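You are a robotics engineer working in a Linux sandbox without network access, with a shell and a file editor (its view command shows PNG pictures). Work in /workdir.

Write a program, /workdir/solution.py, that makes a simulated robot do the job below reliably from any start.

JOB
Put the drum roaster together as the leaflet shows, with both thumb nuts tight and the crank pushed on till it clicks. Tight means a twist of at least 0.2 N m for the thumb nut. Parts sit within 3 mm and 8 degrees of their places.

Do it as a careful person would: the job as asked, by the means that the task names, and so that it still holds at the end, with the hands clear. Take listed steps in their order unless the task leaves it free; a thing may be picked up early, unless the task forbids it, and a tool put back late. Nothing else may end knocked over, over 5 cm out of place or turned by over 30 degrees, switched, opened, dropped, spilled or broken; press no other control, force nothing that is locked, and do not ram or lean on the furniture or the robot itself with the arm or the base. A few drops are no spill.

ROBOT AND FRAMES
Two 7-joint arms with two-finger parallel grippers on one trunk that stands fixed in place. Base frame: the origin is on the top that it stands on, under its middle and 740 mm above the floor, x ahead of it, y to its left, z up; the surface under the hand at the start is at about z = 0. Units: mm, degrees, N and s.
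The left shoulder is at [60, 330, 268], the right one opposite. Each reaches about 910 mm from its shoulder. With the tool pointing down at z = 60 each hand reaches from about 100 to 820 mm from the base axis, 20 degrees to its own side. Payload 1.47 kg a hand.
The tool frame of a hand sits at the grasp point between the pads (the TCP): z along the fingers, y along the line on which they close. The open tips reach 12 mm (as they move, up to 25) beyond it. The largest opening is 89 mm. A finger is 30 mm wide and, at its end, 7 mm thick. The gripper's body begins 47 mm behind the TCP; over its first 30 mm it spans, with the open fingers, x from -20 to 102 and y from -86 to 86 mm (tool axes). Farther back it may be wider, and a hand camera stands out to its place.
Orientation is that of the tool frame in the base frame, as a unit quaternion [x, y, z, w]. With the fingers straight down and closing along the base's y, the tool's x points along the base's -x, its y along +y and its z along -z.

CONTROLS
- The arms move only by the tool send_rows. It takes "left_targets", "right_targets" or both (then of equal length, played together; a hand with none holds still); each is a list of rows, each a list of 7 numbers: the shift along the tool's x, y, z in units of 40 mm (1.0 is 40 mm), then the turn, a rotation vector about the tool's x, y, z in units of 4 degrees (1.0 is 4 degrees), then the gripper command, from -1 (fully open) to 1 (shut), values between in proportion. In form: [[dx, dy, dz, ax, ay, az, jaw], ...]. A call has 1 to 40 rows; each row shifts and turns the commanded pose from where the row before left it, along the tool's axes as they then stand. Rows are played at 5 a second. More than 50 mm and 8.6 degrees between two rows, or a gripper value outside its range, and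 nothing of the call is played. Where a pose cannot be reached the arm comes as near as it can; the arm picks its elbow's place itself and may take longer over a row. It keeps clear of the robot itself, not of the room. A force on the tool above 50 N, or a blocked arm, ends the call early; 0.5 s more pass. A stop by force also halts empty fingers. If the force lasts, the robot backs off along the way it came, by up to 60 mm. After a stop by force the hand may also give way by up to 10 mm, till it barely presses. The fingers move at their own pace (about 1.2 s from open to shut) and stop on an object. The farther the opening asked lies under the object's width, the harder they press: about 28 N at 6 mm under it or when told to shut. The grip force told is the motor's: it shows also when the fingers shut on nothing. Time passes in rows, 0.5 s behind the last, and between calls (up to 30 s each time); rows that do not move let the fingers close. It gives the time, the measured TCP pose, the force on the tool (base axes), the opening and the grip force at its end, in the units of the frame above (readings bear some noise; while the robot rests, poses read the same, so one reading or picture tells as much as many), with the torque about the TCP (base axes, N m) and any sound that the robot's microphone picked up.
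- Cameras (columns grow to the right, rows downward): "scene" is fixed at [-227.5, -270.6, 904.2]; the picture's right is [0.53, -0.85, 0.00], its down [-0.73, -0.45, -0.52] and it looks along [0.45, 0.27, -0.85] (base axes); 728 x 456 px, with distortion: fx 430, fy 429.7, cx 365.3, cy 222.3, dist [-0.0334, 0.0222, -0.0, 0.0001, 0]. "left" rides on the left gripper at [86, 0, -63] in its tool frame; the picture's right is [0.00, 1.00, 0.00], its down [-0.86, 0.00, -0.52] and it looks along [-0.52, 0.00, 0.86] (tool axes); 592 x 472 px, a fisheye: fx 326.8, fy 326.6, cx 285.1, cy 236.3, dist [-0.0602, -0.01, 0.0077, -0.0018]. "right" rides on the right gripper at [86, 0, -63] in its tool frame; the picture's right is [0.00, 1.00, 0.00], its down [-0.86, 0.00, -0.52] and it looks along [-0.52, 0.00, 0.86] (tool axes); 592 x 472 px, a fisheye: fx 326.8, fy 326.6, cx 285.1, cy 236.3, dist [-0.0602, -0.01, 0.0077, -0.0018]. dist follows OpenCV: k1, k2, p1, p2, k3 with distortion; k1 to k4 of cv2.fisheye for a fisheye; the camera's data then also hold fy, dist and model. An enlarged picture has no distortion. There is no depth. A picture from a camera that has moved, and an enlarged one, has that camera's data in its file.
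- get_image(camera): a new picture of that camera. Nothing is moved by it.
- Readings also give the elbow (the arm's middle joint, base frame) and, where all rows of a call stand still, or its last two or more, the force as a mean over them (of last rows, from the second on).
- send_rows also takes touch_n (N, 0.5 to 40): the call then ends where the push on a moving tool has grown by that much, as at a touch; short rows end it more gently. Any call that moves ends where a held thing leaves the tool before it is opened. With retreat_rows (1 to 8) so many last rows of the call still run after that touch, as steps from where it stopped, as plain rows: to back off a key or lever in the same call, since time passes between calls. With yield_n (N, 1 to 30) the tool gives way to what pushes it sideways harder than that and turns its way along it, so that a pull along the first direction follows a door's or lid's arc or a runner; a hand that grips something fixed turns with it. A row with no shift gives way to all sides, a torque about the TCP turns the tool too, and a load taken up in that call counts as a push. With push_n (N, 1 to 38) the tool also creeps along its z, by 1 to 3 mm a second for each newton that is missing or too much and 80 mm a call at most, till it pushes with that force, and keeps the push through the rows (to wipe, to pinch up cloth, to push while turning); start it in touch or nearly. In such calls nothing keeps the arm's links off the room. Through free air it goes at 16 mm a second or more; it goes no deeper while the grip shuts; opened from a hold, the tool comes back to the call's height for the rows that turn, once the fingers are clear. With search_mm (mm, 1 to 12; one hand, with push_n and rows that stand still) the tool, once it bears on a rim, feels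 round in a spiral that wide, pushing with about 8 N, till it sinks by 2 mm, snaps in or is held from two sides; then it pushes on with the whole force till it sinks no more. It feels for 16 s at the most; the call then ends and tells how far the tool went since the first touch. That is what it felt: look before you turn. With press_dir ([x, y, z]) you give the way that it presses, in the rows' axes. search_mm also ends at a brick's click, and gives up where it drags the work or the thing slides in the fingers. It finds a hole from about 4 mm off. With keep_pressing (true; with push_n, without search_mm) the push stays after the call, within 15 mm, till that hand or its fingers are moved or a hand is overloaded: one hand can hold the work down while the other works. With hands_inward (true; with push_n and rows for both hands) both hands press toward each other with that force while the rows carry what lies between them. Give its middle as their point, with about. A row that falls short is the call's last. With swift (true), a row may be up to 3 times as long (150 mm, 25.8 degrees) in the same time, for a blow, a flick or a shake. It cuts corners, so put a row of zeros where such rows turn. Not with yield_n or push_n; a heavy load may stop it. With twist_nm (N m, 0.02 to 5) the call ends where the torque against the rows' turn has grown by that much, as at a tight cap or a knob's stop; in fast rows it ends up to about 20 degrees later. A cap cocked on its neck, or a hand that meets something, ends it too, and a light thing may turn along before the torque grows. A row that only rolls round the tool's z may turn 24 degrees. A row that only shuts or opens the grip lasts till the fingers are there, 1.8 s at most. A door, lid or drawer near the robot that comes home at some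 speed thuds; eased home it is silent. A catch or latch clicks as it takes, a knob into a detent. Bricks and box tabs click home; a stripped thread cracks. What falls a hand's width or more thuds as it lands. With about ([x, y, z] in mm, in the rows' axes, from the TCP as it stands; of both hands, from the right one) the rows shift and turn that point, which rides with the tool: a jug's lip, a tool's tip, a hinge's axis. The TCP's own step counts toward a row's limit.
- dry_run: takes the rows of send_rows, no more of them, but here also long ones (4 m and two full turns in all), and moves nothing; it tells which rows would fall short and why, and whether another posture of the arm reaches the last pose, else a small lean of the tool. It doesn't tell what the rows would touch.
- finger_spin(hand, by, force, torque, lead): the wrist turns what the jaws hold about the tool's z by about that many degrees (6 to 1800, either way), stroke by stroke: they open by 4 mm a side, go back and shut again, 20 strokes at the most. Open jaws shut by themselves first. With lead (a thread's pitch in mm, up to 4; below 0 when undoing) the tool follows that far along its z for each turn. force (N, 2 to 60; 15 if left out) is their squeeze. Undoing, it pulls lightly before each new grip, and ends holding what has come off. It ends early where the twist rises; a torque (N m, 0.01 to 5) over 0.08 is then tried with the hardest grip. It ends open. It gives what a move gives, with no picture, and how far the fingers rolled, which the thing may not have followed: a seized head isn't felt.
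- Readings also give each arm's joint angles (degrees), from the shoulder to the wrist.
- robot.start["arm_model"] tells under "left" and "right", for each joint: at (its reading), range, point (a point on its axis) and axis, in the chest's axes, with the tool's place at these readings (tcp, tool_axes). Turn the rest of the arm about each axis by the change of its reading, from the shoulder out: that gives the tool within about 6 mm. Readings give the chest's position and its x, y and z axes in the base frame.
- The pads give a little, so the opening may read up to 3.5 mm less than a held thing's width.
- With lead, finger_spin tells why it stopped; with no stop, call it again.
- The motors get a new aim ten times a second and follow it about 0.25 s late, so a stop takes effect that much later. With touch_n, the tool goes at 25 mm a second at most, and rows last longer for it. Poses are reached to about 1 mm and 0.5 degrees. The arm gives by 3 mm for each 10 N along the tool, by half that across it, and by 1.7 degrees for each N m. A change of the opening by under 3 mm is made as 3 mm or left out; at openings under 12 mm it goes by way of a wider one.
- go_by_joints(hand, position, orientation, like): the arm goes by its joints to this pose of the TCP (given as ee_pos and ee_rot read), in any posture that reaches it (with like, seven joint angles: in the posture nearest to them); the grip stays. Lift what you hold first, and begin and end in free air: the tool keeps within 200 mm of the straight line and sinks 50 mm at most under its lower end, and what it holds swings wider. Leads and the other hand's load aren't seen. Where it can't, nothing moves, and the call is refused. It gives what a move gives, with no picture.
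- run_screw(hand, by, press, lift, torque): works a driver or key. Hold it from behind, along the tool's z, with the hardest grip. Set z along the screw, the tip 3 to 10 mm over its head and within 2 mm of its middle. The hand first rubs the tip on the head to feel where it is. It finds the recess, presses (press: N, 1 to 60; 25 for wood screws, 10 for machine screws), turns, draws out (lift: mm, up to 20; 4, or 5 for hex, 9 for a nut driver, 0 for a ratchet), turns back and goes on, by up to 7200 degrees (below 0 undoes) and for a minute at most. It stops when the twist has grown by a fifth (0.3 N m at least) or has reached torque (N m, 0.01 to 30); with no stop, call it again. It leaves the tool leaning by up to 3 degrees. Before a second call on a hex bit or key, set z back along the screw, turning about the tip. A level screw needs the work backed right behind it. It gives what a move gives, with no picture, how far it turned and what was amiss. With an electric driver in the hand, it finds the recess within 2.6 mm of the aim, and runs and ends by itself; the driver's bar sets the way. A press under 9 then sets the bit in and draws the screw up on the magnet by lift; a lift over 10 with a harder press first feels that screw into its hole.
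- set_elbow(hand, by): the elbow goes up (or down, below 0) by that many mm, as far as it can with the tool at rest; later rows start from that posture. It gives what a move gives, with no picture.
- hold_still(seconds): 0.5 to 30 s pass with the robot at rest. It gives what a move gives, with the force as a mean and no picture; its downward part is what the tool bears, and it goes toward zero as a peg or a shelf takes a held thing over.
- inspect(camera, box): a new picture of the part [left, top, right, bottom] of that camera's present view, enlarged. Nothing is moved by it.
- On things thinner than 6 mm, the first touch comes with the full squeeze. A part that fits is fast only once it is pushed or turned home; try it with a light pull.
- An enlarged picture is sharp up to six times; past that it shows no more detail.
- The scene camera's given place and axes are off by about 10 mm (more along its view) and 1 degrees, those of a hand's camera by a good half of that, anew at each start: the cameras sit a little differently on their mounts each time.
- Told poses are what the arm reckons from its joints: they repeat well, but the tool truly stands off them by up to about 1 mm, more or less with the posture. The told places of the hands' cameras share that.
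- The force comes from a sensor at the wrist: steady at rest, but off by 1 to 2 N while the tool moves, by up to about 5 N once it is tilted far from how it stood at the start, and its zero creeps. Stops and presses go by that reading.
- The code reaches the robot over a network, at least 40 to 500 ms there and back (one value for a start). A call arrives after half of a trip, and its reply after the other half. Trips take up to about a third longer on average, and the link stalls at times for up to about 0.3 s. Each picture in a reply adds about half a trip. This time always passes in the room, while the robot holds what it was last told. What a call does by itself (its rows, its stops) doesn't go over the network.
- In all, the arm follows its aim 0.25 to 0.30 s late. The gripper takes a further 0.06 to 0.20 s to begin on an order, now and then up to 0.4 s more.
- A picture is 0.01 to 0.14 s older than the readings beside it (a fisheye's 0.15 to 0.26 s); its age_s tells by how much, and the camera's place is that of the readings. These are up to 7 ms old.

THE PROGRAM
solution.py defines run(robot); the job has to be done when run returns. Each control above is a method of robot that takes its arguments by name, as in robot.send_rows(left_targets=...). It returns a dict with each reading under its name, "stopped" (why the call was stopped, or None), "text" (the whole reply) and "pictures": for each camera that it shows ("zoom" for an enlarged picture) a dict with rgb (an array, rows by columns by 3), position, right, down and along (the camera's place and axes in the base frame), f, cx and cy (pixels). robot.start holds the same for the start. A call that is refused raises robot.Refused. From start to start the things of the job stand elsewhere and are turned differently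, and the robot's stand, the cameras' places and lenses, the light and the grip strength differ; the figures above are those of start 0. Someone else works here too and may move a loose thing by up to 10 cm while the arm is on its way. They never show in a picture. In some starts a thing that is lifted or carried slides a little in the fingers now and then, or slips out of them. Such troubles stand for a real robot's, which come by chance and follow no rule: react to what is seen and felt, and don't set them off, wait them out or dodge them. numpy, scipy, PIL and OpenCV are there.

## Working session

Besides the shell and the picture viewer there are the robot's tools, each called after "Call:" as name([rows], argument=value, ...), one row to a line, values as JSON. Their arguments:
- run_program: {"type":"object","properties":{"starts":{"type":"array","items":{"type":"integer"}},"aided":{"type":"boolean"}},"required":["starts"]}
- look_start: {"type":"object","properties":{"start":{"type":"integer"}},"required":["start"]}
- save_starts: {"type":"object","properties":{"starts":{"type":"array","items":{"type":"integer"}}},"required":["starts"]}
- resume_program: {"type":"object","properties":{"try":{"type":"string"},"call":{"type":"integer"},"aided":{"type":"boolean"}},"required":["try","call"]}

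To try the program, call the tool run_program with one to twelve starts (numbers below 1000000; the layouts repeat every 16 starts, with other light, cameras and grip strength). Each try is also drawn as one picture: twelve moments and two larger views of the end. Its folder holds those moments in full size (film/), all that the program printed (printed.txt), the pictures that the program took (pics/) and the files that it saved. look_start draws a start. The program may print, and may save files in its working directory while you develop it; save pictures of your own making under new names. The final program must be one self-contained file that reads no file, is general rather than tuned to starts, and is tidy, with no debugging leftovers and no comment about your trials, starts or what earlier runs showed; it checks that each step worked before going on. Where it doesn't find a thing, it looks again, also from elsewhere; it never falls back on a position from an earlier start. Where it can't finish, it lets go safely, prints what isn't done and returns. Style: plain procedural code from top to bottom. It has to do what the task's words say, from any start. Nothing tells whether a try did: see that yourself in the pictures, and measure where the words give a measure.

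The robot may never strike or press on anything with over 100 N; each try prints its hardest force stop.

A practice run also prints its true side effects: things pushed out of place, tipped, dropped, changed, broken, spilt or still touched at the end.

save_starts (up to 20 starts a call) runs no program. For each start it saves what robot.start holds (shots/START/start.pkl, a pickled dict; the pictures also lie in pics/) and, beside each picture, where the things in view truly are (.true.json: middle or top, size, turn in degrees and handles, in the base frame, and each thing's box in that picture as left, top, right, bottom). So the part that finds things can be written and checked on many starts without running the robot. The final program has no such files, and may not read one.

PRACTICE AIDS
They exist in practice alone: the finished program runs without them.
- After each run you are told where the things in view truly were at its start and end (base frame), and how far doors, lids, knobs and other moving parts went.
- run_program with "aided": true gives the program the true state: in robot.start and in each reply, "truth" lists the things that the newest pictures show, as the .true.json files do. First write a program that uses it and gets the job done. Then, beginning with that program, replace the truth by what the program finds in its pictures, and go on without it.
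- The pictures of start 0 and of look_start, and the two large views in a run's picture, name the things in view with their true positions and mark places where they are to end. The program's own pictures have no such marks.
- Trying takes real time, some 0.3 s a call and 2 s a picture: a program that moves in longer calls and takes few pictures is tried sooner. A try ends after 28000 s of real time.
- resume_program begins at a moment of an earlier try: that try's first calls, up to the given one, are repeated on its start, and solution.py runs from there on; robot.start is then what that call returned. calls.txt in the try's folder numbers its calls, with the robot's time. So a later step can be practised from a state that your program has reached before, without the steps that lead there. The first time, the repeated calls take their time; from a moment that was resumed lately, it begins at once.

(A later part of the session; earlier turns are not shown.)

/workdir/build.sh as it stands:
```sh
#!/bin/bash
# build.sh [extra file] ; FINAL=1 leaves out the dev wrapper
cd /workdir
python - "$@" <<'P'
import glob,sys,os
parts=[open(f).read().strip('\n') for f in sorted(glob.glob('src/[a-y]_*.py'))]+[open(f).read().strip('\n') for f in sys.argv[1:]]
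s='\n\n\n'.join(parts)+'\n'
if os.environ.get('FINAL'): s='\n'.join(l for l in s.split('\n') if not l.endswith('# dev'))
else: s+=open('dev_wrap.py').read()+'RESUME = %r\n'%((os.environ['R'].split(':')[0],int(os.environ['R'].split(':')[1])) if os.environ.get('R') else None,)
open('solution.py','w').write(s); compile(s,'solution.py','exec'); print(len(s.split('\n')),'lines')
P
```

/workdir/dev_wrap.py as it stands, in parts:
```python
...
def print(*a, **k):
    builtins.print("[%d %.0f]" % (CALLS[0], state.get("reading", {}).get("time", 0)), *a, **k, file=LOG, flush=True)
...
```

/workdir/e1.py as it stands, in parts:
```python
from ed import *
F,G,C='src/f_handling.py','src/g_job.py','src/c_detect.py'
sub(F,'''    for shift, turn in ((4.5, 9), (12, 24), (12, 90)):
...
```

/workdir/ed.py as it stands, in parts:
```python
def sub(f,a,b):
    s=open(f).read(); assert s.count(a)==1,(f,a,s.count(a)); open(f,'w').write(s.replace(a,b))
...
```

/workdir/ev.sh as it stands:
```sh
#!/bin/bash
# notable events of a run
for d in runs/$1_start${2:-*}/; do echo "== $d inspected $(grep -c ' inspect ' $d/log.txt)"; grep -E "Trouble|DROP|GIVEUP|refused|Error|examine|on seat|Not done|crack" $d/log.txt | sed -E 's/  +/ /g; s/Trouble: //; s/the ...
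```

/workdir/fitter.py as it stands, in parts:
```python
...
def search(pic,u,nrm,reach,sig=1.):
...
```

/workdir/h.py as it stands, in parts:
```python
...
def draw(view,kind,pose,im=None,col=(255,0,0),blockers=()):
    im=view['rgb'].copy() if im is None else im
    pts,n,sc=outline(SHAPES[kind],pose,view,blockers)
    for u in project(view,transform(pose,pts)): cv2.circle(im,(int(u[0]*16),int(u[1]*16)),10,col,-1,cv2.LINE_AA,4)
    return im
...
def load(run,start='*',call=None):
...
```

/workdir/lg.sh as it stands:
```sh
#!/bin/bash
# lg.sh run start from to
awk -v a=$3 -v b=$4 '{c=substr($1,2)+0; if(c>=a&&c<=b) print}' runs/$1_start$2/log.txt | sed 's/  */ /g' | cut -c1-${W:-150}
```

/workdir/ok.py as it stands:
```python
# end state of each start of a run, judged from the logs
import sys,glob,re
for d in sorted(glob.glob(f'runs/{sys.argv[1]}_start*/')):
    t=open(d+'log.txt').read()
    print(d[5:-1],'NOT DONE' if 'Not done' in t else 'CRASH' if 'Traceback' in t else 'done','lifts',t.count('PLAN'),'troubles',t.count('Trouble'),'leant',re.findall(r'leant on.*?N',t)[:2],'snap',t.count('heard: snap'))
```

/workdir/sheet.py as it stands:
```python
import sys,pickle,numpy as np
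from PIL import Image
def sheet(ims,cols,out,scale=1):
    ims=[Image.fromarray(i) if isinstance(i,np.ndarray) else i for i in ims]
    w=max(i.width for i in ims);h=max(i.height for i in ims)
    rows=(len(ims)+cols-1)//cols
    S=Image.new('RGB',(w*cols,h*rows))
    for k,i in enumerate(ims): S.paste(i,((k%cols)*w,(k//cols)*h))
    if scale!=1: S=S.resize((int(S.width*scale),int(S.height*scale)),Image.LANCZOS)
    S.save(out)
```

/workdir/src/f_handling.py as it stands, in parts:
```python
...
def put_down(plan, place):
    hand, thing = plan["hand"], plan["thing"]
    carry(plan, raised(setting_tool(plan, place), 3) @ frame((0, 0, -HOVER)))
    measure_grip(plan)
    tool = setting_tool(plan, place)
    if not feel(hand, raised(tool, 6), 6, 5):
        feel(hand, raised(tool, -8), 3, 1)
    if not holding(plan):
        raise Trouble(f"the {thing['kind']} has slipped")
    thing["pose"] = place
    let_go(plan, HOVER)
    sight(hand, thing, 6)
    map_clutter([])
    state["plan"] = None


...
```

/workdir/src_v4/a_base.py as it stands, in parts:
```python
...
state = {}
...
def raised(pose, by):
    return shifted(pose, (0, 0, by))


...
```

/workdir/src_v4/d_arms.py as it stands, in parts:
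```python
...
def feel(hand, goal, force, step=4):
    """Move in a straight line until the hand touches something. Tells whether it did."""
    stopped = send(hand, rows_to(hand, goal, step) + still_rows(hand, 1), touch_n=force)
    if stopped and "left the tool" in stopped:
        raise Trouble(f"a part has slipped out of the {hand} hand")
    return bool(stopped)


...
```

```bash
cd /workdir && sed -i 's/ stops so far: 1, the hardest at 53 N//' runs/034_start65/log.txt; W=170 ./lg.sh 034 65 335 400 | head -90
```

```text
[335 740] held roasting drum [-57.7 0.7 19.3 90. ] [ 405. -411. 122.]
[335 740] . send r 7 [462.0, -401.3, 141.0] F [0.8, 0.3, -3.7] T [0.0, -0.16, 0.0] w 22.0 
[336 740] grip drum [-1.32 0.37 -0.45 -0. -0.05 -0.09] 0.8
[337 743] . go_b r 0 [462.1, -401.2, 350.3] F [0.6, 0.3, -3.5] T [0.0, -0.19, 0.0] w 22.0 [-10 -13 0 111 0 83 -19] [-10 -13 0 111 0 83 -19]
[338 744] . send r 2 [462.1, -401.2, 349.9] F [0.7, 0.3, -3.8] T [0.0, -0.18, 0.0] w 22.0 
[339 748] HELD roasting drum [-11.5 0.1 68.8 4. ] [ 346. -223. 281.]
[339 748] . go_b r 0 [345.3, -234.5, 349.8] F [0.9, 0.1, -3.9] T [-0.06, 0.14, 0.0] w 21.6 [ 18 -34 1 128 0 87 113] [ 19 -34 0 128 0 87 114]
[340 750] . send r 2 [345.4, -234.6, 349.9] F [0.7, 0.2, -3.8] T [-0.07, 0.11, 0.0] w 21.6 
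[341 750] grip drum [-17.07 -6.87 0.27 -0.1 0.24 -94.26] 0.71
[341 750] Trouble: the drum has slid too far in the fingers.
[341 750] SNAP
[342 754] TRUTH roasting drum [346.0, -223.0, 281.0] 164.0 4
[342 754] . send r 5 [345.4, -234.6, 349.9] F [0.8, 0.3, -3.8] T [-0.08, 0.11, 0.0] w 21.6 
[343 756] . send r 2 [345.4, -234.6, 349.9] F [0.9, 0.3, -3.8] T [-0.09, 0.13, 0.0] w 21.6 
[344 759] TRUTH roasting drum [414.0, -410.0, 310.0] -89.0 40
[344 759] . go_b r 0 [470.7, -401.1, 350.3] F [0.8, 0.2, -3.7] T [0.05, -0.22, 0.0] w 21.6 [ -4 29 1 62 -12 134 -17] [ -3 29 0 62 -12 134 -17]
[345 761] . send r 2 [470.8, -400.9, 350.3] F [0.7, 0.0, -3.6] T [0.06, -0.25, -0.01] w 21.6 
[346 761] grip drum [-0.2 -0.01 0.03 0.07 0.02 -0.16] 0.77
[347 771] TRUTH roasting drum [368.0, -418.0, 118.0] -89.0 41
[347 771] . send r 40 {'touch_n': 6} [425.2, -408.1, 158.0] F [0.9, 0.1, -3.7] T [0.05, -0.2, 0.01] w 21.6 
[348 773] TRUTH roasting drum [364.0, -418.0, 98.0] -89.0 41
[348 773] . send r 5 {'touch_n': 6} [420.2, -409.0, 138.6] F [0.6, 0.1, -3.6] T [0.05, -0.25, 0.0] w 21.6 
[349 777] TRUTH roasting drum [365.0, -419.0, 85.0] -89.0 41
[349 777] . send r 16 {'touch_n': 3} [421.5, -409.0, 124.7] F [0.5, 0.2, -3.5] T [0.05, -0.23, 0.01] w 21.6 
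[350 779] TRUTH roasting drum [373.0, -416.0, 79.0] -88.0 50
[350 779] . send r 3 [421.3, -408.0, 125.4] F [2.0, 0.1, 2.2] T [-0.02, 0.08, 0.01] w 25.9 
[351 781] TRUTH roasting drum [416.0, -414.0, 52.0] -87.0 90
[351 781] TRUTH drum rest [378.0, -416.0, 6.0] -87.0 0
[351 781] . send r 7 [470.1, -400.0, 174.0] F [0.8, -0.2, 0.6] T [0.04, 0.02, -0.03] w 25.9 
[352 781] sight drum [ 9.62 -3.06 -0.22 0.03 0.16 -6.56] 0.66
[352 781] SNAP
[352 781] PLAN drum right 22 15 False None
[353 785] . go_b r 0 [477.0, -411.0, 140.3] F [0.9, 0.3, 0.3] T [-0.04, 0.14, 0.0] w 25.9 [-11 -1 0 134 0 48 -13] [-11 -1 0 134 0 48 -14]
[354 787] . send r 2 [477.3, -410.9, 140.5] F [0.8, 0.3, 0.4] T [-0.04, 0.12, 0.0] w 25.9 
[355 789] . send r 3 [477.3, -410.9, 140.5] F [0.8, 0.2, 0.4] T [-0.03, 0.13, 0.0] w 33.8 
[356 789] sight drum [ 0.23 -0.1 0.31 -0. 0.07 0.1 ] 0.65
[357 793] . send r 10 {'touch_n': 6} [476.0, -409.8, 95.0] F [0.6, 0.3, 0.7] T [-0.04, 0.09, 0.0] w 33.8 
[358 793] sight drum [-0.08 -0.06 -0.01 0. -0. -0.09] 0.61
[359 796] . send r 6 {'touch_n': 6} [477.1, -410.4, 71.1] F [0.9, 0.2, 0.7] T [-0.02, 0.13, 0.0] w 33.8 
[360 798] . send r 5 [473.0, -410.9, 71.0] F [1.6, 0.2, 1.1] T [-0.04, 0.14, 0.01] w 33.8 
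[361 800] . send r 3 [472.8, -410.9, 70.8] F [0.8, 0.2, 0.8] T [-0.01, 0.15, 0.0] w 22.0 
[362 802] TRUTH roasting drum [416.0, -413.0, 60.0] -87.0 90
[362 802] . send r 4 [473.1, -410.4, 78.6] F [1.0, 0.2, -3.6] T [-0.02, -0.11, 0.0] w 22.0 
[363 804] held roasting drum [-57.3 0.2 19.4 90. ] [ 416. -414. 122.]
[363 804] . send r 7 [473.4, -410.9, 140.8] F [0.8, 0.4, -3.5] T [-0.04, -0.16, 0.0] w 22.0 
[364 804] grip drum [-0.77 0.19 0.04 0. 0.12 -0.31] 0.75
[365 808] . go_b r 0 [473.4, -411.2, 349.9] F [0.9, 0.3, -3.6] T [-0.03, -0.15, 0.0] w 22.0 [-10 -10 -1 108 0 83 -14] [-11 -11 0 108 0 83 -14]
[366 809] . send r 2 [473.8, -411.2, 350.4] F [1.0, 0.4, -3.6] T [-0.04, -0.13, -0.01] w 22.0 
[367 813] . go_b r 0 [344.3, -233.8, 349.4] F [1.1, 0.1, -3.6] T [-0.27, 0.17, 0.0] w 22.0 [ 18 -34 1 128 0 87 113] [ 18 -34 0 128 0 87 113]
[368 814] . send r 2 [344.1, -234.0, 350.1] F [1.1, 0.2, -3.5] T [-0.3, 0.19, 0.0] w 22.0 
[369 814] grip drum [ 0.09 -0.43 0.15 0. -0.18 -0.14] 0.76
[370 819] . send r 10 [345.0, -234.6, 235.2] F [0.9, 0.2, -3.3] T [-0.29, 0.15, -0.01] w 22.0 
[371 819] grip drum [ 0.4 0.22 -0.2 -0. 0.27 0.04] 0.72
[371 819] stand [ 0.44 0.25 -0.09 0. 0. -0.03] 0.62
[372 822] . send r 7 [345.0, -233.6, 174.1] F [1.3, 0.3, -3.6] T [-0.31, 0.21, 0.0] w 22.0 
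[373 822] grip drum [-0.39 -0.26 -0.01 -0. -0.13 -0.18] 0.74
[373 822] stand [ 0.36 0.2 -0.09 0. -0. -0.01] 0.56
[374 825] . send r 3 [345.3, -234.9, 163.5] F [0.9, 0.6, -3.5] T [-0.36, 0.15, 0.0] w 22.0 
[375 830] . send r 19 {'touch_n': 3} [345.4, -234.6, 150.5] F [1.0, 0.8, -2.1] T [-0.3, 0.16, 0.0] w 22.0 stopped in row 15 (right hand): touch
[375 830] felt [0.1 0.35 6.05]
[376 830] grip drum [ 0.21 -0. -0.11 -0. 0.01 0.09] 0.73
[376 830] seated [0.31 0.25 6.15]
[377 833] TRUTH roasting drum [349.0, -177.0, 125.0] 175.0 90
[377 833] . send r 3 [345.8, -234.9, 151.1] F [0.9, 0.4, 0.6] T [-0.05, 0.13, 0.0] w 27.4 
[378 835] . send r 8 [345.1, -234.7, 240.8] F [0.8, 0.2, 0.5] T [-0.03, 0.11, 0.0] w 27.4 
[379 835] inspect drum [ 0.02 -0.69 0.19 0. 0.34 -0.05] 0.68
[379 835] SNAP
[379 835] PLAN cap right 54 14 False None
[380 842] . go_b r 0 [284.4, 130.7, 270.4] F [1.1, 0.3, 0.6] T [-0.04, 0.16, 0.0] w 27.4 [ 65 7 -1 102 0 72 -96] [ 64 7 0 102 0 71 -96]
[381 844] . go_b r 0 [284.1, 130.2, 93.9] F [1.1, 0.4, 0.5] T [-0.05, 0.17, -0.01] w 27.4 [ 63 18 1 117 -1 45 -95] [ 64 18 0 117 0 45 -96]
[382 845] . send r 2 [284.3, 130.2, 94.6] F [1.0, 0.3, 0.4] T [-0.04, 0.14, 0.0] w 27.4 
[383 847] . send r 3 [284.3, 130.2, 94.5] F [1.0, 0.2, 0.4] T [-0.03, 0.14, 0.0] w 66.2 
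[384 847] sight cap [ 0.33 -0.48 -0.52 0.01 0.02 0.35] 0.89
[385 852] . send r 11 {'touch_n': 6} [284.6, 131.4, 49.7] F [0.7, 0.2, 0.7] T [-0.03, 0.1, 0.0] w 66.2 
[386 852] sight cap [-0.01 -0.09 -0.08 -0.01 0.04 -0. ] 0.86
[387 855] . send r 7 {'touch_n': 6} [284.9, 131.5, 24.1] F [0.9, 0.4, 0.5] T [-0.05, 0.13, 0.0] w 66.2 
[388 857] . send r 3 [285.1, 131.2, 24.1] F [0.7, 0.0, 0.6] T [-0.05, 0.12, -0.01] w 54.0 
[389 859] held bearing cap [ 1. -0.3 16.9 0. ] [284. 131. 15.]
[389 859] . send r 4 [285.1, 131.0, 31.9] F [0.8, 0.3, -0.5] T [-0.05, 0.11, 0.0] w 54.0 
[390 861] . send r 7 [285.0, 131.5, 93.8] F [1.0, 0.1, -0.1] T [-0.01, 0.14, -0.01] w 54.0 
[391 861] grip cap [ 0.06 0.3 -0.27 0.02 -0.01 0.58] 0.89
[392 864] . go_b r 0 [357.8, -85.0, 220.2] F [0.9, 0.1, 0.0] T [-0.02, 0.13, 0.0] w 54.0 [ 39 -16 0 135 1 61 -46] [ 39 -16 0 135 0 61 -46]
[393 866] . send r 2 [357.7, -84.8, 219.9] F [0.9, 0.2, 0.0] T [-0.03, 0.13, -0.01] w 54.0 
[394 866] grip cap [-0.11 0.16 0.03 -0.02 0.04 -0.1 ] 0.9
[394 866] stand [-0.04 -0.09 0.1 -0. 0. -0.01] 0.69
[395 869] . send r 4 [358.0, -84.8, 191.8] F [1.1, 0.6, -0.2] T [-0.09, 0.16, 0.0] w 54.0 
[396 869] grip cap [ 0.03 -0.22 0.06 0. 0. 0.32] 0.9
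[396 869] stand [-0.12 -0.03 -0.12 -0. 0. -0.05] 0.72
[397 871] . send r 3 [357.8, -83.8, 181.4] F [0.9, 0.3, -0.2] T [-0.04, 0.13, 0.0] w 54.0 
[398 873] . send r 3 [357.8, -84.0, 180.8] F [0.9, 0.2, -0.5] T [-0.03, 0.13, 0.0] w 54.0 
```

```bash
cd /workdir && python - <<'E'
from ed import *
sub('src/f_handling.py','''        feel(hand, raised(tool, -8), 3, 1)
    if not holding''','''        feel(hand, raised(tool, -16), 3, 1)
    if not holding''')
E
FINAL=1 ./build.sh && python lint.py; ./build.sh
```

```text
1991 lines
unused ['run'] dups set()
2096 lines
```

Call:
run_program(starts=[68,69,70,71,72], aided=true)

```text
start 68: the program ran to its end; ended at 1246 s after 516 calls; force stops 0; side effects: none; picture: runs/035_start68/film.png
truly, at the start (base frame, mm): chaff pan middle [157.0, 159.0, 9.0], turned -65.0 degrees; spirit burner middle [232.0, -60.0, 21.0], turned -119.0 degrees; flame ring middle [101.0, -227.0, 9.0], turned -16.0 degrees; wind screen middle [419.0, 192.0, 48.0], turned 56.0 degrees; roasting drum middle [305.0, -311.0, 52.0], turned -97.0 degrees; bearing cap middle [141.0, -20.0, 7.0], turned -36.0 degrees; bearing cap middle [322.0, 35.0, 7.0], turned 162.0 degrees; thumb nut middle [186.0, -214.0, 7.0], turned -136.0 degrees; thumb nut middle [163.0, -98.0, 7.0], turned -21.0 degrees; roaster crank middle [11.0, -191.0, 11.0], turned 106.0 degrees; leaflet middle [573.0, -134.0, 133.0], turned -100.0 degrees; drum rest middle [297.0, -310.0, 6.0], turned -97.0 degrees; mill crank middle [400.0, 357.0, 15.0], turned -7.0 degrees
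truly, at the end (base frame, mm): chaff pan middle [315.0, -121.0, 15.0], turned 83.0 degrees; spirit burner middle [314.0, -122.0, 30.0], turned 68.0 degrees; wind screen middle [358.0, -127.0, 54.0], turned -97.0 degrees; roasting drum middle [313.0, -128.0, 125.0], turned -7.0 degrees; bearing cap middle [305.0, -206.0, 132.0], turned -97.0 degrees; bearing cap middle [325.0, -36.0, 132.0], turned 83.0 degrees; thumb nut middle [322.0, -208.0, 146.0], turned -165.0 degrees; thumb nut middle [343.0, -39.0, 146.0], turned 33.0 degrees; roaster crank middle [296.0, -249.0, 98.0], turned 173.0 degrees; grounds drawer middle [316.0, 463.0, 22.0], turned -97.0 degrees; burr spindle middle [460.0, 456.0, 67.0], turned -97.0 degrees; ring burr middle [332.0, 763.0, 13.0], turned -97.0 degrees; drilled block middle [460.0, 456.0, 10.0], turned -97.0 degrees; mill hopper middle [470.0, 787.0, 28.0], turned -97.0 degrees; wooden crank grip middle [279.0, 372.0, 19.0], turned -97.0 degrees

start 69: the program ran to its end; ended at 1091 s after 482 calls; force stops 0; side effects: none; picture: runs/035_start69/film.png
truly, at the start (base frame, mm): chaff pan middle [173.0, -83.0, 9.0], turned 29.0 degrees; spirit burner middle [170.0, 154.0, 21.0], turned 176.0 degrees; flame ring middle [201.0, -321.0, 9.0], turned -164.0 degrees; wind screen middle [246.0, 323.0, 48.0], turned 163.0 degrees; roasting drum middle [320.0, -212.0, 52.0], turned -90.0 degrees; bearing cap middle [332.0, 166.0, 7.0], turned -176.0 degrees; bearing cap middle [428.0, 44.0, 7.0], turned -17.0 degrees; thumb nut middle [192.0, 68.0, 7.0], turned 127.0 degrees; thumb nut middle [55.0, 153.0, 7.0], turned 55.0 degrees; roaster crank middle [405.0, -327.0, 11.0], turned -21.0 degrees;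 drum rest middle [312.0, -212.0, 6.0], turned -90.0 degrees; leaflet middle [571.0, -81.0, 133.0], turned -90.0 degrees
truly, at the end (base frame, mm): chaff pan middle [325.0, -12.0, 15.0], turned -89.0 degrees; spirit burner middle [326.0, -11.0, 30.0], turned -34.0 degrees; flame ring middle [326.0, -11.0, 51.0], turned -34.0 degrees; wind screen middle [369.0, -12.0, 54.0], turned -90.0 degrees; roasting drum middle [325.0, -20.0, 125.0], turned -179.0 degrees; bearing cap middle [326.0, -97.0, 132.0], turned 90.0 degrees; bearing cap middle [324.0, 73.0, 132.0], turned 90.0 degrees; thumb nut middle [343.0, 73.0, 146.0], turned 85.0 degrees; thumb nut middle [344.0, -97.0, 146.0], turned 172.0 degrees; roaster crank middle [322.0, -142.0, 98.0], turned -180.0 degrees; burr spindle middle [396.0, 579.0, 67.0], turned -90.0 degrees; grounds drawer middle [252.0, 568.0, 22.0], turned -90.0 degrees; drilled block middle [396.0, 579.0, 10.0], turned -90.0 degrees; wooden crank grip middle [227.0, 473.0, 19.0], turned -90.0 degrees; mill crank middle [349.0, 473.0, 15.0], turned 0.0 degrees; leaflet middle [594.0, 740.0, 133.0], turned -90.0 degrees

start 70: the program ran to its end; ended at 1063 s after 419 calls; force stops 0; side effects: none; picture: runs/035_start70/film.png
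truly, at the start (base frame, mm): chaff pan middle [169.0, -3.0, 9.0], turned 69.0 degrees; spirit burner middle [260.0, 270.0, 21.0], turned -179.0 degrees; flame ring middle [249.0, -455.0, 9.0], turned 132.0 degrees; wind screen middle [331.0, 101.0, 48.0], turned -179.0 degrees; roasting drum middle [390.0, -273.0, 52.0], turned -102.0 degrees; bearing cap middle [488.0, 26.0, 7.0], turned -74.0 degrees; bearing cap middle [460.0, 104.0, 7.0], turned -118.0 degrees; thumb nut middle [326.0, 169.0, 7.0], turned -68.0 degrees; thumb nut middle [199.0, -202.0, 7.0], turned -30.0 degrees; roaster crank middle [193.0, -283.0, 11.0], turned 17.0 degrees; drum rest middle [382.0, -271.0, 6.0], turned -102.0 degrees
truly, at the end (base frame, mm): chaff pan middle [370.0, -70.0, 15.0], turned -87.0 degrees; spirit burner middle [370.0, -69.0, 30.0], turned -105.0 degrees; flame ring middle [370.0, -69.0, 51.0], turned 86.0 degrees; wind screen middle [414.0, -68.0, 54.0], turned -87.0 degrees; roasting drum middle [369.0, -78.0, 125.0], turned -177.0 degrees; bearing cap middle [374.0, -155.0, 132.0], turned -87.0 degrees; bearing cap middle [365.0, 15.0, 132.0], turned -87.0 degrees; thumb nut middle [383.0, 16.0, 146.0], turned 150.0 degrees; thumb nut middle [392.0, -154.0, 146.0], turned -150.0 degrees; roaster crank middle [376.0, -200.0, 98.0], turned -178.0 degrees; burr spindle middle [411.0, 523.0, 67.0], turned -87.0 degrees; grounds drawer middle [268.0, 505.0, 22.0], turned -87.0 degrees; drilled block middle [411.0, 523.0, 10.0], turned -87.0 degrees; leaflet middle [601.0, 694.0, 133.0], turned -87.0 degrees; wooden crank grip middle [248.0, 409.0, 19.0], turned -87.0 degrees; mill crank middle [369.0, 416.0, 15.0], turned 3.0 degrees

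start 71: the program ran to its end; ended at 958 s after 386 calls; force stops 0; side effects: none; picture: runs/035_start71/film.png
truly, at the start (base frame, mm): chaff pan middle [215.0, -191.0, 9.0], turned -98.0 degrees; spirit burner middle [430.0, -3.0, 21.0], turned 113.0 degrees; flame ring middle [190.0, -353.0, 9.0], turned -159.0 degrees; wind screen middle [146.0, 109.0, 48.0], turned -42.0 degrees; roasting drum middle [362.0, -363.0, 52.0], turned -88.0 degrees; bearing cap middle [254.0, 153.0, 7.0], turned 86.0 degrees; bearing cap middle [317.0, 84.0, 7.0], turned 69.0 degrees; thumb nut middle [280.0, 16.0, 7.0], turned -153.0 degrees; thumb nut middle [112.0, -216.0, 7.0], turned 151.0 degrees; roaster crank middle [430.0, -500.0, 11.0], turned -84.0 degrees; drum rest middle [353.0, -363.0, 6.0], turned -88.0 degrees; leaflet middle [616.0, -228.0, 133.0], turned -94.0 degrees
truly, at the end (base frame, mm): chaff pan middle [352.0, -176.0, 15.0], turned 83.0 degrees; spirit burner middle [352.0, -175.0, 30.0], turned -163.0 degrees; flame ring middle [352.0, -175.0, 51.0], turned 143.0 degrees; wind screen middle [395.0, -180.0, 54.0], turned -97.0 degrees; roasting drum middle [350.0, -183.0, 125.0], turned -7.0 degrees; bearing cap middle [342.0, -260.0, 132.0], turned -96.0 degrees; bearing cap middle [362.0, -91.0, 132.0], turned 83.0 degrees; thumb nut middle [379.0, -93.0, 146.0], turned -46.0 degrees; thumb nut middle [359.0, -262.0, 146.0], turned 48.0 degrees; roaster crank middle [334.0, -304.0, 98.0], turned 173.0 degrees; ring burr middle [367.0, 709.0, 13.0], turned -97.0 degrees; grounds drawer middle [352.0, 409.0, 22.0], turned -97.0 degrees; mill hopper middle [506.0, 733.0, 28.0], turned -97.0 degrees; burr spindle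 middle [496.0, 401.0, 67.0], turned -97.0 degrees

start 72: the program ran to its end; ended at 1113 s after 482 calls; force stops 0; side effects: none; picture: runs/035_start72/film.png
truly, at the start (base frame, mm): chaff pan middle [163.0, 174.0, 9.0], turned 1.0 degrees; spirit burner middle [459.0, -10.0, 21.0], turned 58.0 degrees; flame ring middle [106.0, -97.0, 9.0], turned 78.0 degrees; wind screen middle [423.0, 266.0, 48.0], turned -101.0 degrees; roasting drum middle [269.0, -193.0, 52.0], turned -91.0 degrees; bearing cap middle [141.0, 88.0, 7.0], turned 180.0 degrees; bearing cap middle [202.0, 254.0, 7.0], turned -84.0 degrees; thumb nut middle [328.0, 173.0, 7.0], turned -128.0 degrees; thumb nut middle [350.0, 218.0, 7.0], turned 162.0 degrees; roaster crank middle [193.0, -326.0, 11.0], turned 106.0 degrees; leaflet middle [600.0, -43.0, 133.0], turned -95.0 degrees; drum rest middle [260.0, -193.0, 6.0], turned -91.0 degrees; mill crank middle [394.0, 493.0, 15.0], turned -4.0 degrees; wooden crank grip middle [272.0, 501.0, 19.0], turned -94.0 degrees
truly, at the end (base frame, mm): chaff pan middle [333.0, 11.0, 15.0], turned 86.0 degrees; spirit burner middle [333.0, 12.0, 30.0], turned 83.0 degrees; flame ring middle [334.0, 12.0, 51.0], turned -75.0 degrees; wind screen middle [377.0, 7.0, 54.0], turned -94.0 degrees; roasting drum middle [332.0, 4.0, 125.0], turned -4.0 degrees; bearing cap middle [327.0, -74.0, 132.0], turned 86.0 degrees; bearing cap middle [339.0, 96.0, 132.0], turned -94.0 degrees; thumb nut middle [345.0, -75.0, 146.0], turned 64.0 degrees; thumb nut middle [357.0, 95.0, 146.0], turned 13.0 degrees; roaster crank middle [323.0, -118.0, 98.0], turned 168.0 degrees; burr spindle middle [449.0, 594.0, 67.0],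 turned -94.0 degrees; grounds drawer middle [305.0, 594.0, 22.0], turned -94.0 degrees; wooden crank grip middle [272.0, 501.0, 19.0], turned -94.0 degrees; drilled block middle [449.0, 594.0, 10.0], turned -94.0 degrees; mill crank middle [394.0, 493.0, 15.0], turned -4.0 degrees
```

```bash
cd /workdir && python ok.py 035; ./ev.sh 035
```

```text
035_start68 done lifts 16 troubles 1 leant [] snap 1
035_start69 done lifts 15 troubles 1 leant [] snap 1
035_start70 done lifts 14 troubles 0 leant [] snap 1
035_start71 done lifts 12 troubles 0 leant [] snap 1
035_start72 done lifts 16 troubles 1 leant [] snap 1
== runs/035_start68/ inspected 10
[240 423] SLIP did not get through
[263 468] examine cap [322. 35. 7.] [0. 0. 1.] 0 99
[467 1157] ! go_by_joints refused it found no way there
== runs/035_start69/ inspected 10
[439 1010] the crank is not where it was.
[455 1043] examine crank [ 429. -275. 10.] [0. 0. 1.] 4 164
== runs/035_start70/ inspected 10
== runs/035_start71/ inspected 10
== runs/035_start72/ inspected 10
[222 339] the cap is not where it was.
[253 394] examine cap [46. 91. 6.] [0. 0. 1.] 4 55
[322 537] examine cap [ 99. 122. 10.] [0. 0. 1.] 0 129
```

Call:
run_program(starts=[73,74,75,76,77], aided=true)

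```text
start 73: the program ran to its end; ended at 1039 s after 431 calls; force stops 0; side effects: none; picture: runs/036_start73/film.png
truly, at the start (base frame, mm): chaff pan middle [133.0, -79.0, 9.0], turned 80.0 degrees; spirit burner middle [438.0, 118.0, 21.0], turned 177.0 degrees; flame ring middle [216.0, 104.0, 9.0], turned 110.0 degrees; wind screen middle [41.0, 158.0, 48.0], turned 138.0 degrees; roasting drum middle [343.0, -313.0, 52.0], turned -103.0 degrees; bearing cap middle [278.0, 112.0, 7.0], turned -148.0 degrees; bearing cap middle [270.0, 193.0, 7.0], turned 105.0 degrees; thumb nut middle [417.0, -128.0, 7.0], turned 177.0 degrees; thumb nut middle [138.0, 29.0, 7.0], turned 0.0 degrees; roaster crank middle [280.0, -460.0, 11.0], turned 23.0 degrees; drum rest middle [335.0, -311.0, 6.0], turned -103.0 degrees; leaflet middle [602.0, -109.0, 133.0], turned -96.0 degrees
truly, at the end (base frame, mm): chaff pan middle [330.0, -82.0, 15.0], turned -95.0 degrees; spirit burner middle [330.0, -82.0, 30.0], turned -40.0 degrees; flame ring middle [330.0, -81.0, 51.0], turned -126.0 degrees; wind screen middle [373.0, -85.0, 54.0], turned -95.0 degrees; roasting drum middle [328.0, -89.0, 125.0], turned -6.0 degrees; bearing cap middle [338.0, 3.0, 132.0], turned -96.0 degrees; bearing cap middle [321.0, -166.0, 132.0], turned -96.0 degrees; thumb nut middle [356.0, 1.0, 146.0], turned 169.0 degrees; thumb nut middle [339.0, -168.0, 146.0], turned -150.0 degrees; roaster crank middle [312.0, -210.0, 98.0], turned 174.0 degrees; grounds drawer middle [319.0, 502.0, 22.0], turned -96.0 degrees; burr spindle middle [463.0, 498.0, 67.0], turned -96.0 degrees; drilled block middle [463.0, 498.0, 10.0], turned -96.0 degrees; wooden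 crank grip middle [283.0, 410.0, 19.0], turned -96.0 degrees; ring burr middle [328.0, 803.0, 13.0], turned -96.0 degrees; mill crank middle [405.0, 398.0, 15.0], turned -6.0 degrees

start 74: the program ran to its end; ended at 1164 s after 427 calls; force stops 0; side effects: none; picture: runs/036_start74/film.png
truly, at the start (base frame, mm): chaff pan middle [90.0, 122.0, 9.0], turned 15.0 degrees; spirit burner middle [406.0, 226.0, 21.0], turned -93.0 degrees; flame ring middle [238.0, -345.0, 9.0], turned 52.0 degrees; wind screen middle [299.0, 263.0, 48.0], turned -147.0 degrees; roasting drum middle [231.0, -232.0, 52.0], turned -91.0 degrees; bearing cap middle [340.0, 153.0, 7.0], turned 7.0 degrees; bearing cap middle [232.0, 99.0, 7.0], turned -160.0 degrees; thumb nut middle [451.0, 169.0, 7.0], turned 124.0 degrees; thumb nut middle [190.0, 313.0, 7.0], turned 59.0 degrees; roaster crank middle [186.0, -30.0, 11.0], turned 173.0 degrees; leaflet middle [538.0, -152.0, 133.0], turned -106.0 degrees; drum rest middle [222.0, -232.0, 6.0], turned -91.0 degrees
truly, at the end (base frame, mm): chaff pan middle [340.0, -35.0, 15.0], turned -91.0 degrees; spirit burner middle [340.0, -34.0, 30.0], turned 175.0 degrees; flame ring middle [340.0, -34.0, 51.0], turned -79.0 degrees; wind screen middle [384.0, -35.0, 54.0], turned -91.0 degrees; roasting drum middle [339.0, -42.0, 125.0], turned -1.0 degrees; bearing cap middle [339.0, -120.0, 132.0], turned -91.0 degrees; bearing cap middle [342.0, 51.0, 132.0], turned -91.0 degrees; thumb nut middle [359.0, 50.0, 146.0], turned -22.0 degrees; thumb nut middle [356.0, -120.0, 146.0], turned 77.0 degrees; roaster crank middle [333.0, -164.0, 98.0], turned 179.0 degrees; burr spindle middle [425.0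, 554.0, 67.0], turned -91.0 degrees; grounds drawer middle [281.0, 547.0, 22.0], turned -91.0 degrees; drilled block middle [425.0, 554.0, 10.0], turned -91.0 degrees; wooden crank grip middle [253.0, 452.0, 19.0], turned -91.0 degrees; mill crank middle [375.0, 450.0, 15.0], turned -1.0 degrees; leaflet middle [627.0, 710.0, 133.0], turned -91.0 degrees

start 75: the program ran to its end; ended at 1048 s after 432 calls; force stops 0; side effects: none; picture: runs/036_start75/film.png
truly, at the start (base frame, mm): chaff pan middle [139.0, -184.0, 9.0], turned 33.0 degrees; spirit burner middle [466.0, 59.0, 21.0], turned -100.0 degrees; flame ring middle [323.0, 110.0, 9.0], turned -150.0 degrees; wind screen middle [155.0, 164.0, 48.0], turned -56.0 degrees; roasting drum middle [391.0, -308.0, 52.0], turned -84.0 degrees; bearing cap middle [392.0, 298.0, 7.0], turned -17.0 degrees; bearing cap middle [122.0, -9.0, 7.0], turned 129.0 degrees; thumb nut middle [238.0, -61.0, 7.0], turned 171.0 degrees; thumb nut middle [265.0, 81.0, 7.0], turned 163.0 degrees; roaster crank middle [477.0, -412.0, 11.0], turned -110.0 degrees; drum rest middle [382.0, -309.0, 6.0], turned -84.0 degrees; leaflet middle [637.0, -22.0, 133.0], turned -85.0 degrees
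truly, at the end (base frame, mm): chaff pan middle [374.0, -86.0, 15.0], turned -83.0 degrees; spirit burner middle [374.0, -85.0, 30.0], turned 37.0 degrees; flame ring middle [374.0, -85.0, 51.0], turned -13.0 degrees; wind screen middle [417.0, -75.0, 54.0], turned -84.0 degrees; roasting drum middle [374.0, -94.0, 125.0], turned 7.0 degrees; bearing cap middle [364.0, -1.0, 132.0], turned 96.0 degrees; bearing cap middle [384.0, -171.0, 132.0], turned 96.0 degrees; thumb nut middle [382.0, 1.0, 146.0], turned 45.0 degrees; thumb nut middle [401.0, -168.0, 146.0], turned 22.0 degrees; roaster crank middle [386.0, -215.0, 98.0], turned -173.0 degrees; burr spindle middle [380.0, 509.0, 67.0], turned -83.0 degrees; leaflet middle [559.0, 691.0, 133.0], turned -83.0 degrees; drilled block middle [380.0, 509.0, 10.0], turned -83.0 degrees; grounds drawer middle [238.0, 482.0, 22.0], turned -83.0 degrees; mill hopper middle [312.0, 833.0, 28.0], turned -83.0 degrees; mill crank middle [345.0, 399.0, 15.0], turned 7.0 degrees

start 76: the program ran to its end; ended at 1085 s after 421 calls; force stops 0; side effects: none; picture: runs/036_start76/film.png
truly, at the start (base frame, mm): chaff pan middle [223.0, 122.0, 9.0], turned 20.0 degrees; spirit burner middle [389.0, 130.0, 21.0], turned -115.0 degrees; flame ring middle [224.0, 38.0, 9.0], turned 85.0 degrees; wind screen middle [535.0, 266.0, 48.0], turned -126.0 degrees; roasting drum middle [397.0, -231.0, 52.0], turned -92.0 degrees; bearing cap middle [490.0, 24.0, 7.0], turned -83.0 degrees; bearing cap middle [450.0, 115.0, 7.0], turned 19.0 degrees; thumb nut middle [354.0, 219.0, 7.0], turned -14.0 degrees; thumb nut middle [227.0, 272.0, 7.0], turned -175.0 degrees; roaster crank middle [471.0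, -333.0, 11.0], turned 178.0 degrees; wooden crank grip middle [279.0, 437.0, 19.0], turned -90.0 degrees; leaflet middle [643.0, -51.0, 133.0], turned -90.0 degrees; mill crank middle [401.0, 436.0, 15.0], turned 0.0 degrees; drum rest middle [388.0, -231.0, 6.0], turned -92.0 degrees
truly, at the end (base frame, mm): chaff pan middle [370.0, -48.0, 15.0], turned 90.0 degrees; spirit burner middle [370.0, -49.0, 30.0], turned 34.0 degrees; flame ring middle [371.0, -49.0, 51.0], turned -120.0 degrees; wind screen middle [414.0, -49.0, 54.0], turned -91.0 degrees; roasting drum middle [370.0, -56.0, 125.0], turned 0.0 degrees; bearing cap middle [370.0, -134.0, 132.0], turned 89.0 degrees; bearing cap middle [371.0, 37.0, 132.0], turned 89.0 degrees; thumb nut middle [388.0, 36.0, 146.0], turned -5.0 degrees; thumb nut middle [387.0, -134.0, 146.0], turned -83.0 degrees; roaster crank middle [363.0, -178.0, 99.0], turned 180.0 degrees; burr spindle middle [450.0, 541.0, 67.0], turned -90.0 degrees; grounds drawer middle [306.0, 532.0, 22.0], turned -90.0 degrees; drilled block middle [450.0, 541.0, 10.0], turned -90.0 degrees; wooden crank grip middle [279.0, 437.0, 19.0], turned -90.0 degrees; mill crank middle [401.0, 436.0, 15.0], turned 0.0 degrees

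start 77: the program ran to its end; ended at 975 s after 406 calls; force stops 0; side effects: none; picture: runs/036_start77/film.png
truly, at the start (base frame, mm): chaff pan middle [151.0, 54.0, 9.0], turned -91.0 degrees; spirit burner middle [411.0, 146.0, 21.0], turned -77.0 degrees; flame ring middle [86.0, -181.0, 9.0], turned 65.0 degrees; wind screen middle [459.0, 343.0, 48.0], turned -159.0 degrees; roasting drum middle [331.0, -159.0, 52.0], turned -102.0 degrees; bearing cap middle [169.0, 227.0, 7.0], turned 60.0 degrees; bearing cap middle [323.0, 240.0, 7.0], turned -11.0 degrees; thumb nut middle [411.0, 252.0, 7.0], turned -50.0 degrees; thumb nut middle [366.0, 364.0, 7.0], turned -166.0 degrees; roaster crank middle [176.0, -305.0, 11.0], turned 133.0 degrees; leaflet middle [602.0, 4.0, 133.0], turned -91.0 degrees; mill crank middle [414.0, 500.0, 15.0], turned -5.0 degrees; wooden crank grip middle [292.0, 510.0, 19.0], turned -95.0 degrees; drum rest middle [323.0, -158.0, 6.0], turned -102.0 degrees; burr spindle middle [470.0, 600.0, 67.0], turned -95.0 degrees
truly, at the end (base frame, mm): chaff pan middle [346.0, 19.0, 15.0], turned 85.0 degrees; spirit burner middle [346.0, 19.0, 30.0], turned -152.0 degrees; flame ring middle [346.0, 19.0, 51.0], turned -151.0 degrees; wind screen middle [390.0, 15.0, 54.0], turned -94.0 degrees; roasting drum middle [345.0, 11.0, 125.0], turned -5.0 degrees; bearing cap middle [339.0, -66.0, 132.0], turned -94.0 degrees; bearing cap middle [354.0, 104.0, 132.0], turned 85.0 degrees; thumb nut middle [371.0, 102.0, 146.0], turned -42.0 degrees; thumb nut middle [357.0, -67.0, 146.0], turned 0.0 degrees; roaster crank middle [330.0, -110.0, 98.0], turned 175.0 degrees; grounds drawer middle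 [326.0, 602.0, 22.0], turned -95.0 degrees; burr spindle middle [470.0, 600.0, 67.0], turned -95.0 degrees; wooden crank grip middle [292.0, 510.0, 19.0], turned -95.0 degrees; drilled block middle [470.0, 600.0, 10.0], turned -95.0 degrees; mill crank middle [414.0, 500.0, 15.0], turned -5.0 degrees
```

```bash
cd /workdir && python ok.py 036; ./ev.sh 036; grep -n -E "screen|PLAN|inspect" runs/036_start75/log.txt | cut -c1-140 | sed -n 4,60p
```

```text
036_start73 done lifts 13 troubles 0 leant [] snap 1
036_start74 done lifts 14 troubles 1 leant [] snap 1
036_start75 done lifts 14 troubles 1 leant [] snap 1
036_start76 done lifts 13 troubles 1 leant [] snap 1
036_start77 done lifts 13 troubles 0 leant [] snap 1
== runs/036_start73/ inspected 10
== runs/036_start74/ inspected 10
[94 182] the pan is not where it was.
[111 225] examine pan [570. 240. 9.] [0. 0. 1.] 0 494
== runs/036_start75/ inspected 10
[111 178] the burner is not where it was.
[127 209] examine burner [471. 155. 20.] [0. 0. 1.] 0 205
== runs/036_start76/ inspected 10
[74 127] the pan is not where it was.
[94 171] examine pan [282. 163. 9.] [0. 0. 1.] 0 439
== runs/036_start77/ inspected 10
127:[107 168]   inspect pan [ 0.58  0.71 -0.5   0.34 -0.04 -0.17] 0.81
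129:[107 168] PLAN burner left 42 14 False None
161:[127 209] PLAN burner left 42 15 False None
191:[151 249]   inspect burner [ 1.07 -0.16 -0.4   0.03 -0.15  0.  ] 0.86
193:[151 249] PLAN ring right 34.8 14 False None
228:[180 297]   inspect ring [-1.24  0.76  0.4  -0.07  0.12 -0.  ] 0.85
235:[180 297] PLAN screen right 2.6 12 (array([157.83, 142.32,   0.  ]), array([0., 0., 1.])) None
240:[185 311]   sight screen [-0.21 -0.74 -0.43 -0.19 -0.1   0.04] 0.81
242:[187 314]   sight screen [ 0.03  0.15  0.04 -0.11  0.11 -0.04] 0.77
245:[190 319]   held wind screen [  8.3 -60.6  46.6   0. ] [155. 164.  55.]
248:[192 321]   grip screen [-0.01  0.06 -0.37 -0.15  0.03 -0.11] 0.81
251:[195 324]   grip screen [-0.47 -0.07 -0.21 -0.11 -0.02 -0.09] 0.79
253:[197 330] TRUTH wind screen [158.0, 142.0, 48.0] -56.0 0
257:[200 334]   sight screen [ 0.22 -0.86 -0.87 -0.2  -0.12  0.08] 0.83
259:[200 334] PLAN screen right 2.6 13 False None
263:[204 339]   sight screen [-0.06 -0.16  0.04 -0.01  0.11  0.14] 0.83
265:[206 342]   sight screen [ 0.04  0.41 -0.47  0.05  0.04 -0.14] 0.71
268:[209 348]   held wind screen [-0.3 11.3 45.7  0. ] [158. 142.  57.]
271:[211 350]   grip screen [-0.26 -0.11  0.12  0.05 -0.01 -0.14] 0.68
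273:[213 354] HELD wind screen [-0.1 11.7 50.4  0. ] [416. -79. 219.]
277:[216 357]   grip screen [ 0.32  0.46  0.26  0.11 -0.1   0.72] 0.68
280:[218 359]   grip screen [ 0.48  2.9   0.09  0.13 -0.03 -0.4 ] 0.72
282:[219 361] HELD wind screen [ 0.5 11.7 54.1  0. ] [416. -80.  69.]
293:[225 387]   grip screen [-0.32 -0.09  0.12 -0.02  0.04  0.22] 0.66
295:[226 389] TRUTH wind screen [417.0, -75.0, 54.0] -84.0 0
298:[228 391]   inspect screen [ 0.02 -0.27 -0.31 -0.08 -0.17 -0.5 ] 0.71
300:[228 391] PLAN drum right 22 14 False None
335:[256 434]   inspect drum [-1.38  0.18 -0.4   0.    0.28 -0.03] 0.7
337:[256 434] PLAN cap left 54 14 False None
385:[291 500]   inspect cap [-0.07 -0.42  0.41 -0.35 -0.25 -0.28] 0.87
387:[291 500] PLAN cap right 16 8 (array([158.  , -49.95,   0.  ]), array([0., 0., 1.])) None
413:[313 539] PLAN cap left 54 14 False None
448:[342 585]   inspect cap [ 0.45  0.1   0.05 -0.15 -0.57 -0.25] 0.82
450:[342 585] PLAN nut left 25 15 False None
488:[370 783]   inspect nut [ 0.47 -0.11  0.67 -0.09  0.32 -0.  ] 0.76
490:[370 783] PLAN nut right 25 15 False None
539:[406 1007]   inspect nut [-0.03 -0.7   0.3   0.02 -0.04 -0.  ] 0.78
541:[406 1007] PLAN crank right 22 15 False None
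573:[430 1044]   inspect crank [-0.6  -0.46 -0.27  0.    0.01 -0.21] 0.92
```

```bash
cd /workdir && W=330 ./lg.sh 036 75 213 228; cat > t21.py <<'E'
from h import *
V=load(36,75,228)
th=[t for t in state['things'] if t['kind']=='screen'][0]
ims=[draw(v,'screen',th['pose']) if v['call']==228 else v['rgb'] for v in V if v['call'] in (218,228)]
sheet(ims,2,'/workdir/v/a.png',1.0)
E
python t21.py
```

```text
[213 354] HELD wind screen [-0.1 11.7 50.4 0. ] [416. -79. 219.]
[213 354] . go_b r 0 [427.8, -77.7, 269.4] F [-0.1, 0.1, -1.5] T [-0.04, 0.0, 0.01] w 2.9 [ 36 -6 -1 116 0 70 118] [ 34 -6 0 117 0 69 118]
[214 356] . go_b r 0 [428.0, -78.6, 191.4] F [0.2, 0.0, -1.4] T [-0.02, 0.06, 0.01] w 2.9 [ 35 -2 -1 126 0 57 118] [ 34 -2 0 126 0 56 118]
[215 357] . send r 2 [427.9, -78.5, 191.2] F [0.3, 0.0, -1.5] T [-0.02, 0.06, 0.01] w 2.9 
[216 357] grip screen [ 0.32 0.46 0.26 0.11 -0.1 0.72] 0.68
[216 357] stand [ 0.08 0.52 0.03 -0. 0. -0.04] 0.68
[217 359] . send r 6 [428.9, -78.9, 131.3] F [0.3, 0.2, -1.9] T [-0.05, 0.07, 0.01] w 2.9 
[218 359] grip screen [ 0.48 2.9 0.09 0.13 -0.03 -0.4 ] 0.72
[218 359] stand [ 0.38 0.54 -0.12 -0. 0. -0.04] 0.68
[219 361] HELD wind screen [ 0.5 11.7 54.1 0. ] [416. -80. 69.]
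[219 361] . send r 3 [427.9, -78.1, 123.0] F [0.2, 0.0, -1.6] T [-0.01, 0.05, 0.01] w 2.9 
[220 364] . send r 13 {'touch_n': 6} [429.1, -77.4, 107.2] F [0.0, -0.4, 0.0] T [0.08, 0.08, 0.02] w 2.9 stopped in row 12 (right hand): touch
[220 364] felt [-1.31 0.96 3.13]
[221 367] . send r 9 {'touch_n': 12} [428.4, -77.8, 107.1] F [0.5, 0.4, 0.3] T [0.14, 0.13, 0.02] w 2.9 stopped in row 8 (right hand): touch
[221 367] felt [-1.27 0.24 3.03]
[222 369] . send r 9 {'touch_n': 12} [429.4, -77.4, 106.9] F [-0.2, 0.3, -0.5] T [0.07, 0.15, 0.04] w 2.9 stopped in row 9 (right hand): touch
[222 369] felt [-1.24 1.26 2.83]
[223 386] . send r 3 {'push_n': 10, 'search_mm': 3, 'press_dir': [0.001582945262803193, -0.004137430137531046, 0.9999901879299375]} [428.3, -73.9, 105.7] F [-1.2, -3.0, 6.0] T [-0.25, 0.06, 0.28] w 3.2 the right tool went since the first touch: [-1.4, 3.0, -1.1]
[224 387] . go_b r 0 [428.1, -73.9, 105.7] F [0.3, 0.7, -1.8] T [-0.03, 0.02, 0.09] w 3.2 [ 34 6 0 131 0 42 119] [ 34 6 0 131 0 42 119]
[224 387] searched [-5.27 0.66 1.6 ]
[225 387] grip screen [-0.32 -0.09 0.12 -0.02 0.04 0.22] 0.66
[225 387] seated [-5.89 0.77 1.69]
[226 389] TRUTH wind screen [417.0, -75.0, 54.0] -84.0 0
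[226 389] . send r 3 [428.6, -73.7, 106.2] F [0.2, 0.2, 0.0] T [-0.04, 0.06, 0.0] w 7.9 
[227 391] . send r 8 [428.3, -74.2, 196.1] F [0.5, 0.3, -0.3] T [-0.06, 0.1, 0.01] w 7.9 
[228 391] inspect screen [ 0.02 -0.27 -0.31 -0.08 -0.17 -0.5 ] 0.71
[228 391] SNAP
[228 391] PLAN drum right 22 14 False None
```

View /workdir/v/a.png

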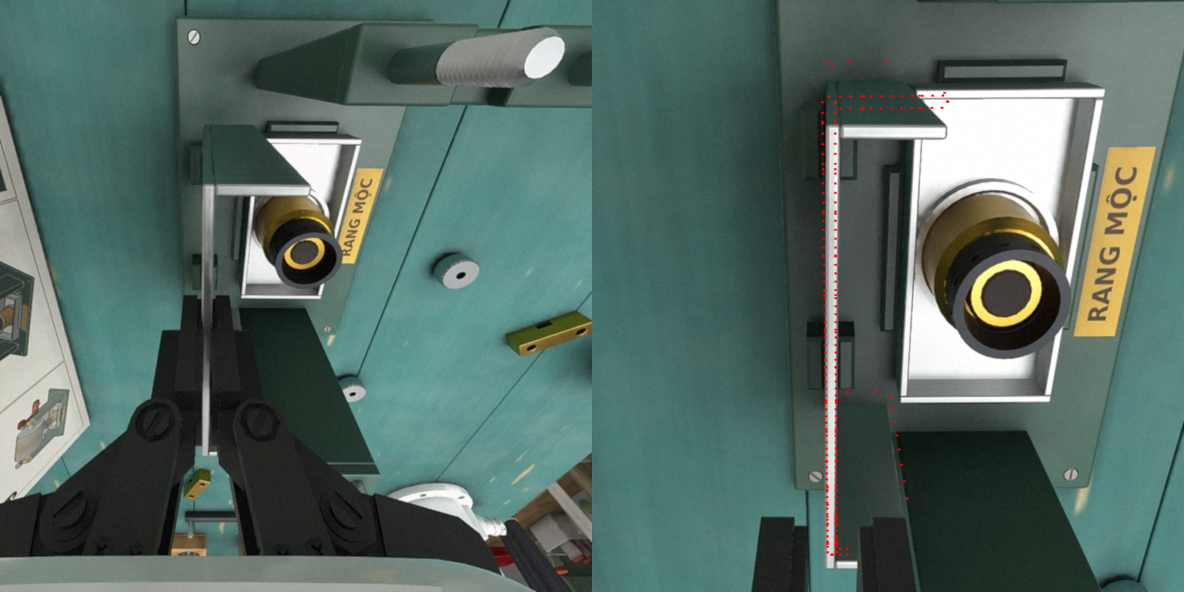

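```bash
cd /workdir && ls runs/036_start75 | head; cat > t22.py <<'E'
import re,glob,collections,numpy as np
S=collections.defaultdict(list); I=collections.defaultdict(list)
for f in sorted(glob.glob('runs/0[23]*_start*/log.txt')):
    last=None; searched=0
    for l in open(f):
        if 'PLAN' in l: searched=0
        if ' searched ' in l: searched+=1
        m=re.search(r' seated \[([^\]]*)\]',l)
        if m: last=np.array(m[1].split(),float)
        m=re.search(r' inspect (\w+) \[([^\]]*)\]',l)
        if m and last is not None:
            k=m[1]; S[k].append((round(float(np.linalg.norm(last[1:] if k=='crank' else last[:2])),1),f[5:-8],searched)); I[k].append((round(float(np.linalg.norm(np.array(m[2].split(),float)[:3])),1),f[5:-8]))
for k in S: print(k,len(S[k]),'searched',sum(s[2]>0 for s in S[k]),sorted(S[k])[::-1][:4],'| insp',[a for a,b in sorted(I[k])[::-1][:4]])
E
python t22.py
```

```text
calls.txt
film
film.png
log.txt
pics
pics.pkl
printed.txt
solution.py
pan 42 searched 0 [(1.4, '035_start72', 0), (1.2, '035_start70', 0), (1.2, '032_start61', 0), (1.2, '022_start33', 0)] | insp [1.9, 1.9, 1.7, 1.7]
burner 43 searched 0 [(1.7, '032_start60', 0), (1.5, '030_start50', 0), (1.4, '031_start54', 0), (1.3, '036_start73', 0)] | insp [1.6, 1.6, 1.6, 1.5]
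ring 44 searched 0 [(1.4, '035_start72', 0), (1.4, '031_start56', 0), (1.2, '025_start47', 0), (1.2, '023_start41', 0)] | insp [1.5, 1.5, 1.5, 1.2]
screen 45 searched 1 [(5.9, '036_start75', 1), (1.8, '025_start44', 0), (1.5, '024_start40', 0), (1.4, '035_start70', 0)] | insp [1.7, 1.4, 1.4, 1.3]
drum 48 searched 0 [(1.3, '023_start43', 0), (1.2, '022_start32', 0), (1.1, '036_start75', 0), (1.0, '036_start76', 0)] | insp [1.6, 1.6, 1.4, 1.4]
cap 90 searched 24 [(1.6, '036_start73', 0), (1.4, '031_start57', 0), (1.1, '031_start55', 0), (1.1, '024_start45', 0)] | insp [1.1, 1.1, 1.1, 1.1]
nut 90 searched 14 [(3.2, '024_start37', 1), (2.2, '030_start48', 1), (1.9, '031_start56', 0), (1.8, '031_start57', 0)] | insp [2.8, 1.6, 1.6, 1.6]
crank 44 searched 5 [(1.0, '032_start61', 0), (1.0, '030_start51', 0), (0.8, '032_start60', 0), (0.8, '032_start59', 0)] | insp [1.6, 1.6, 1.5, 1.4]
```

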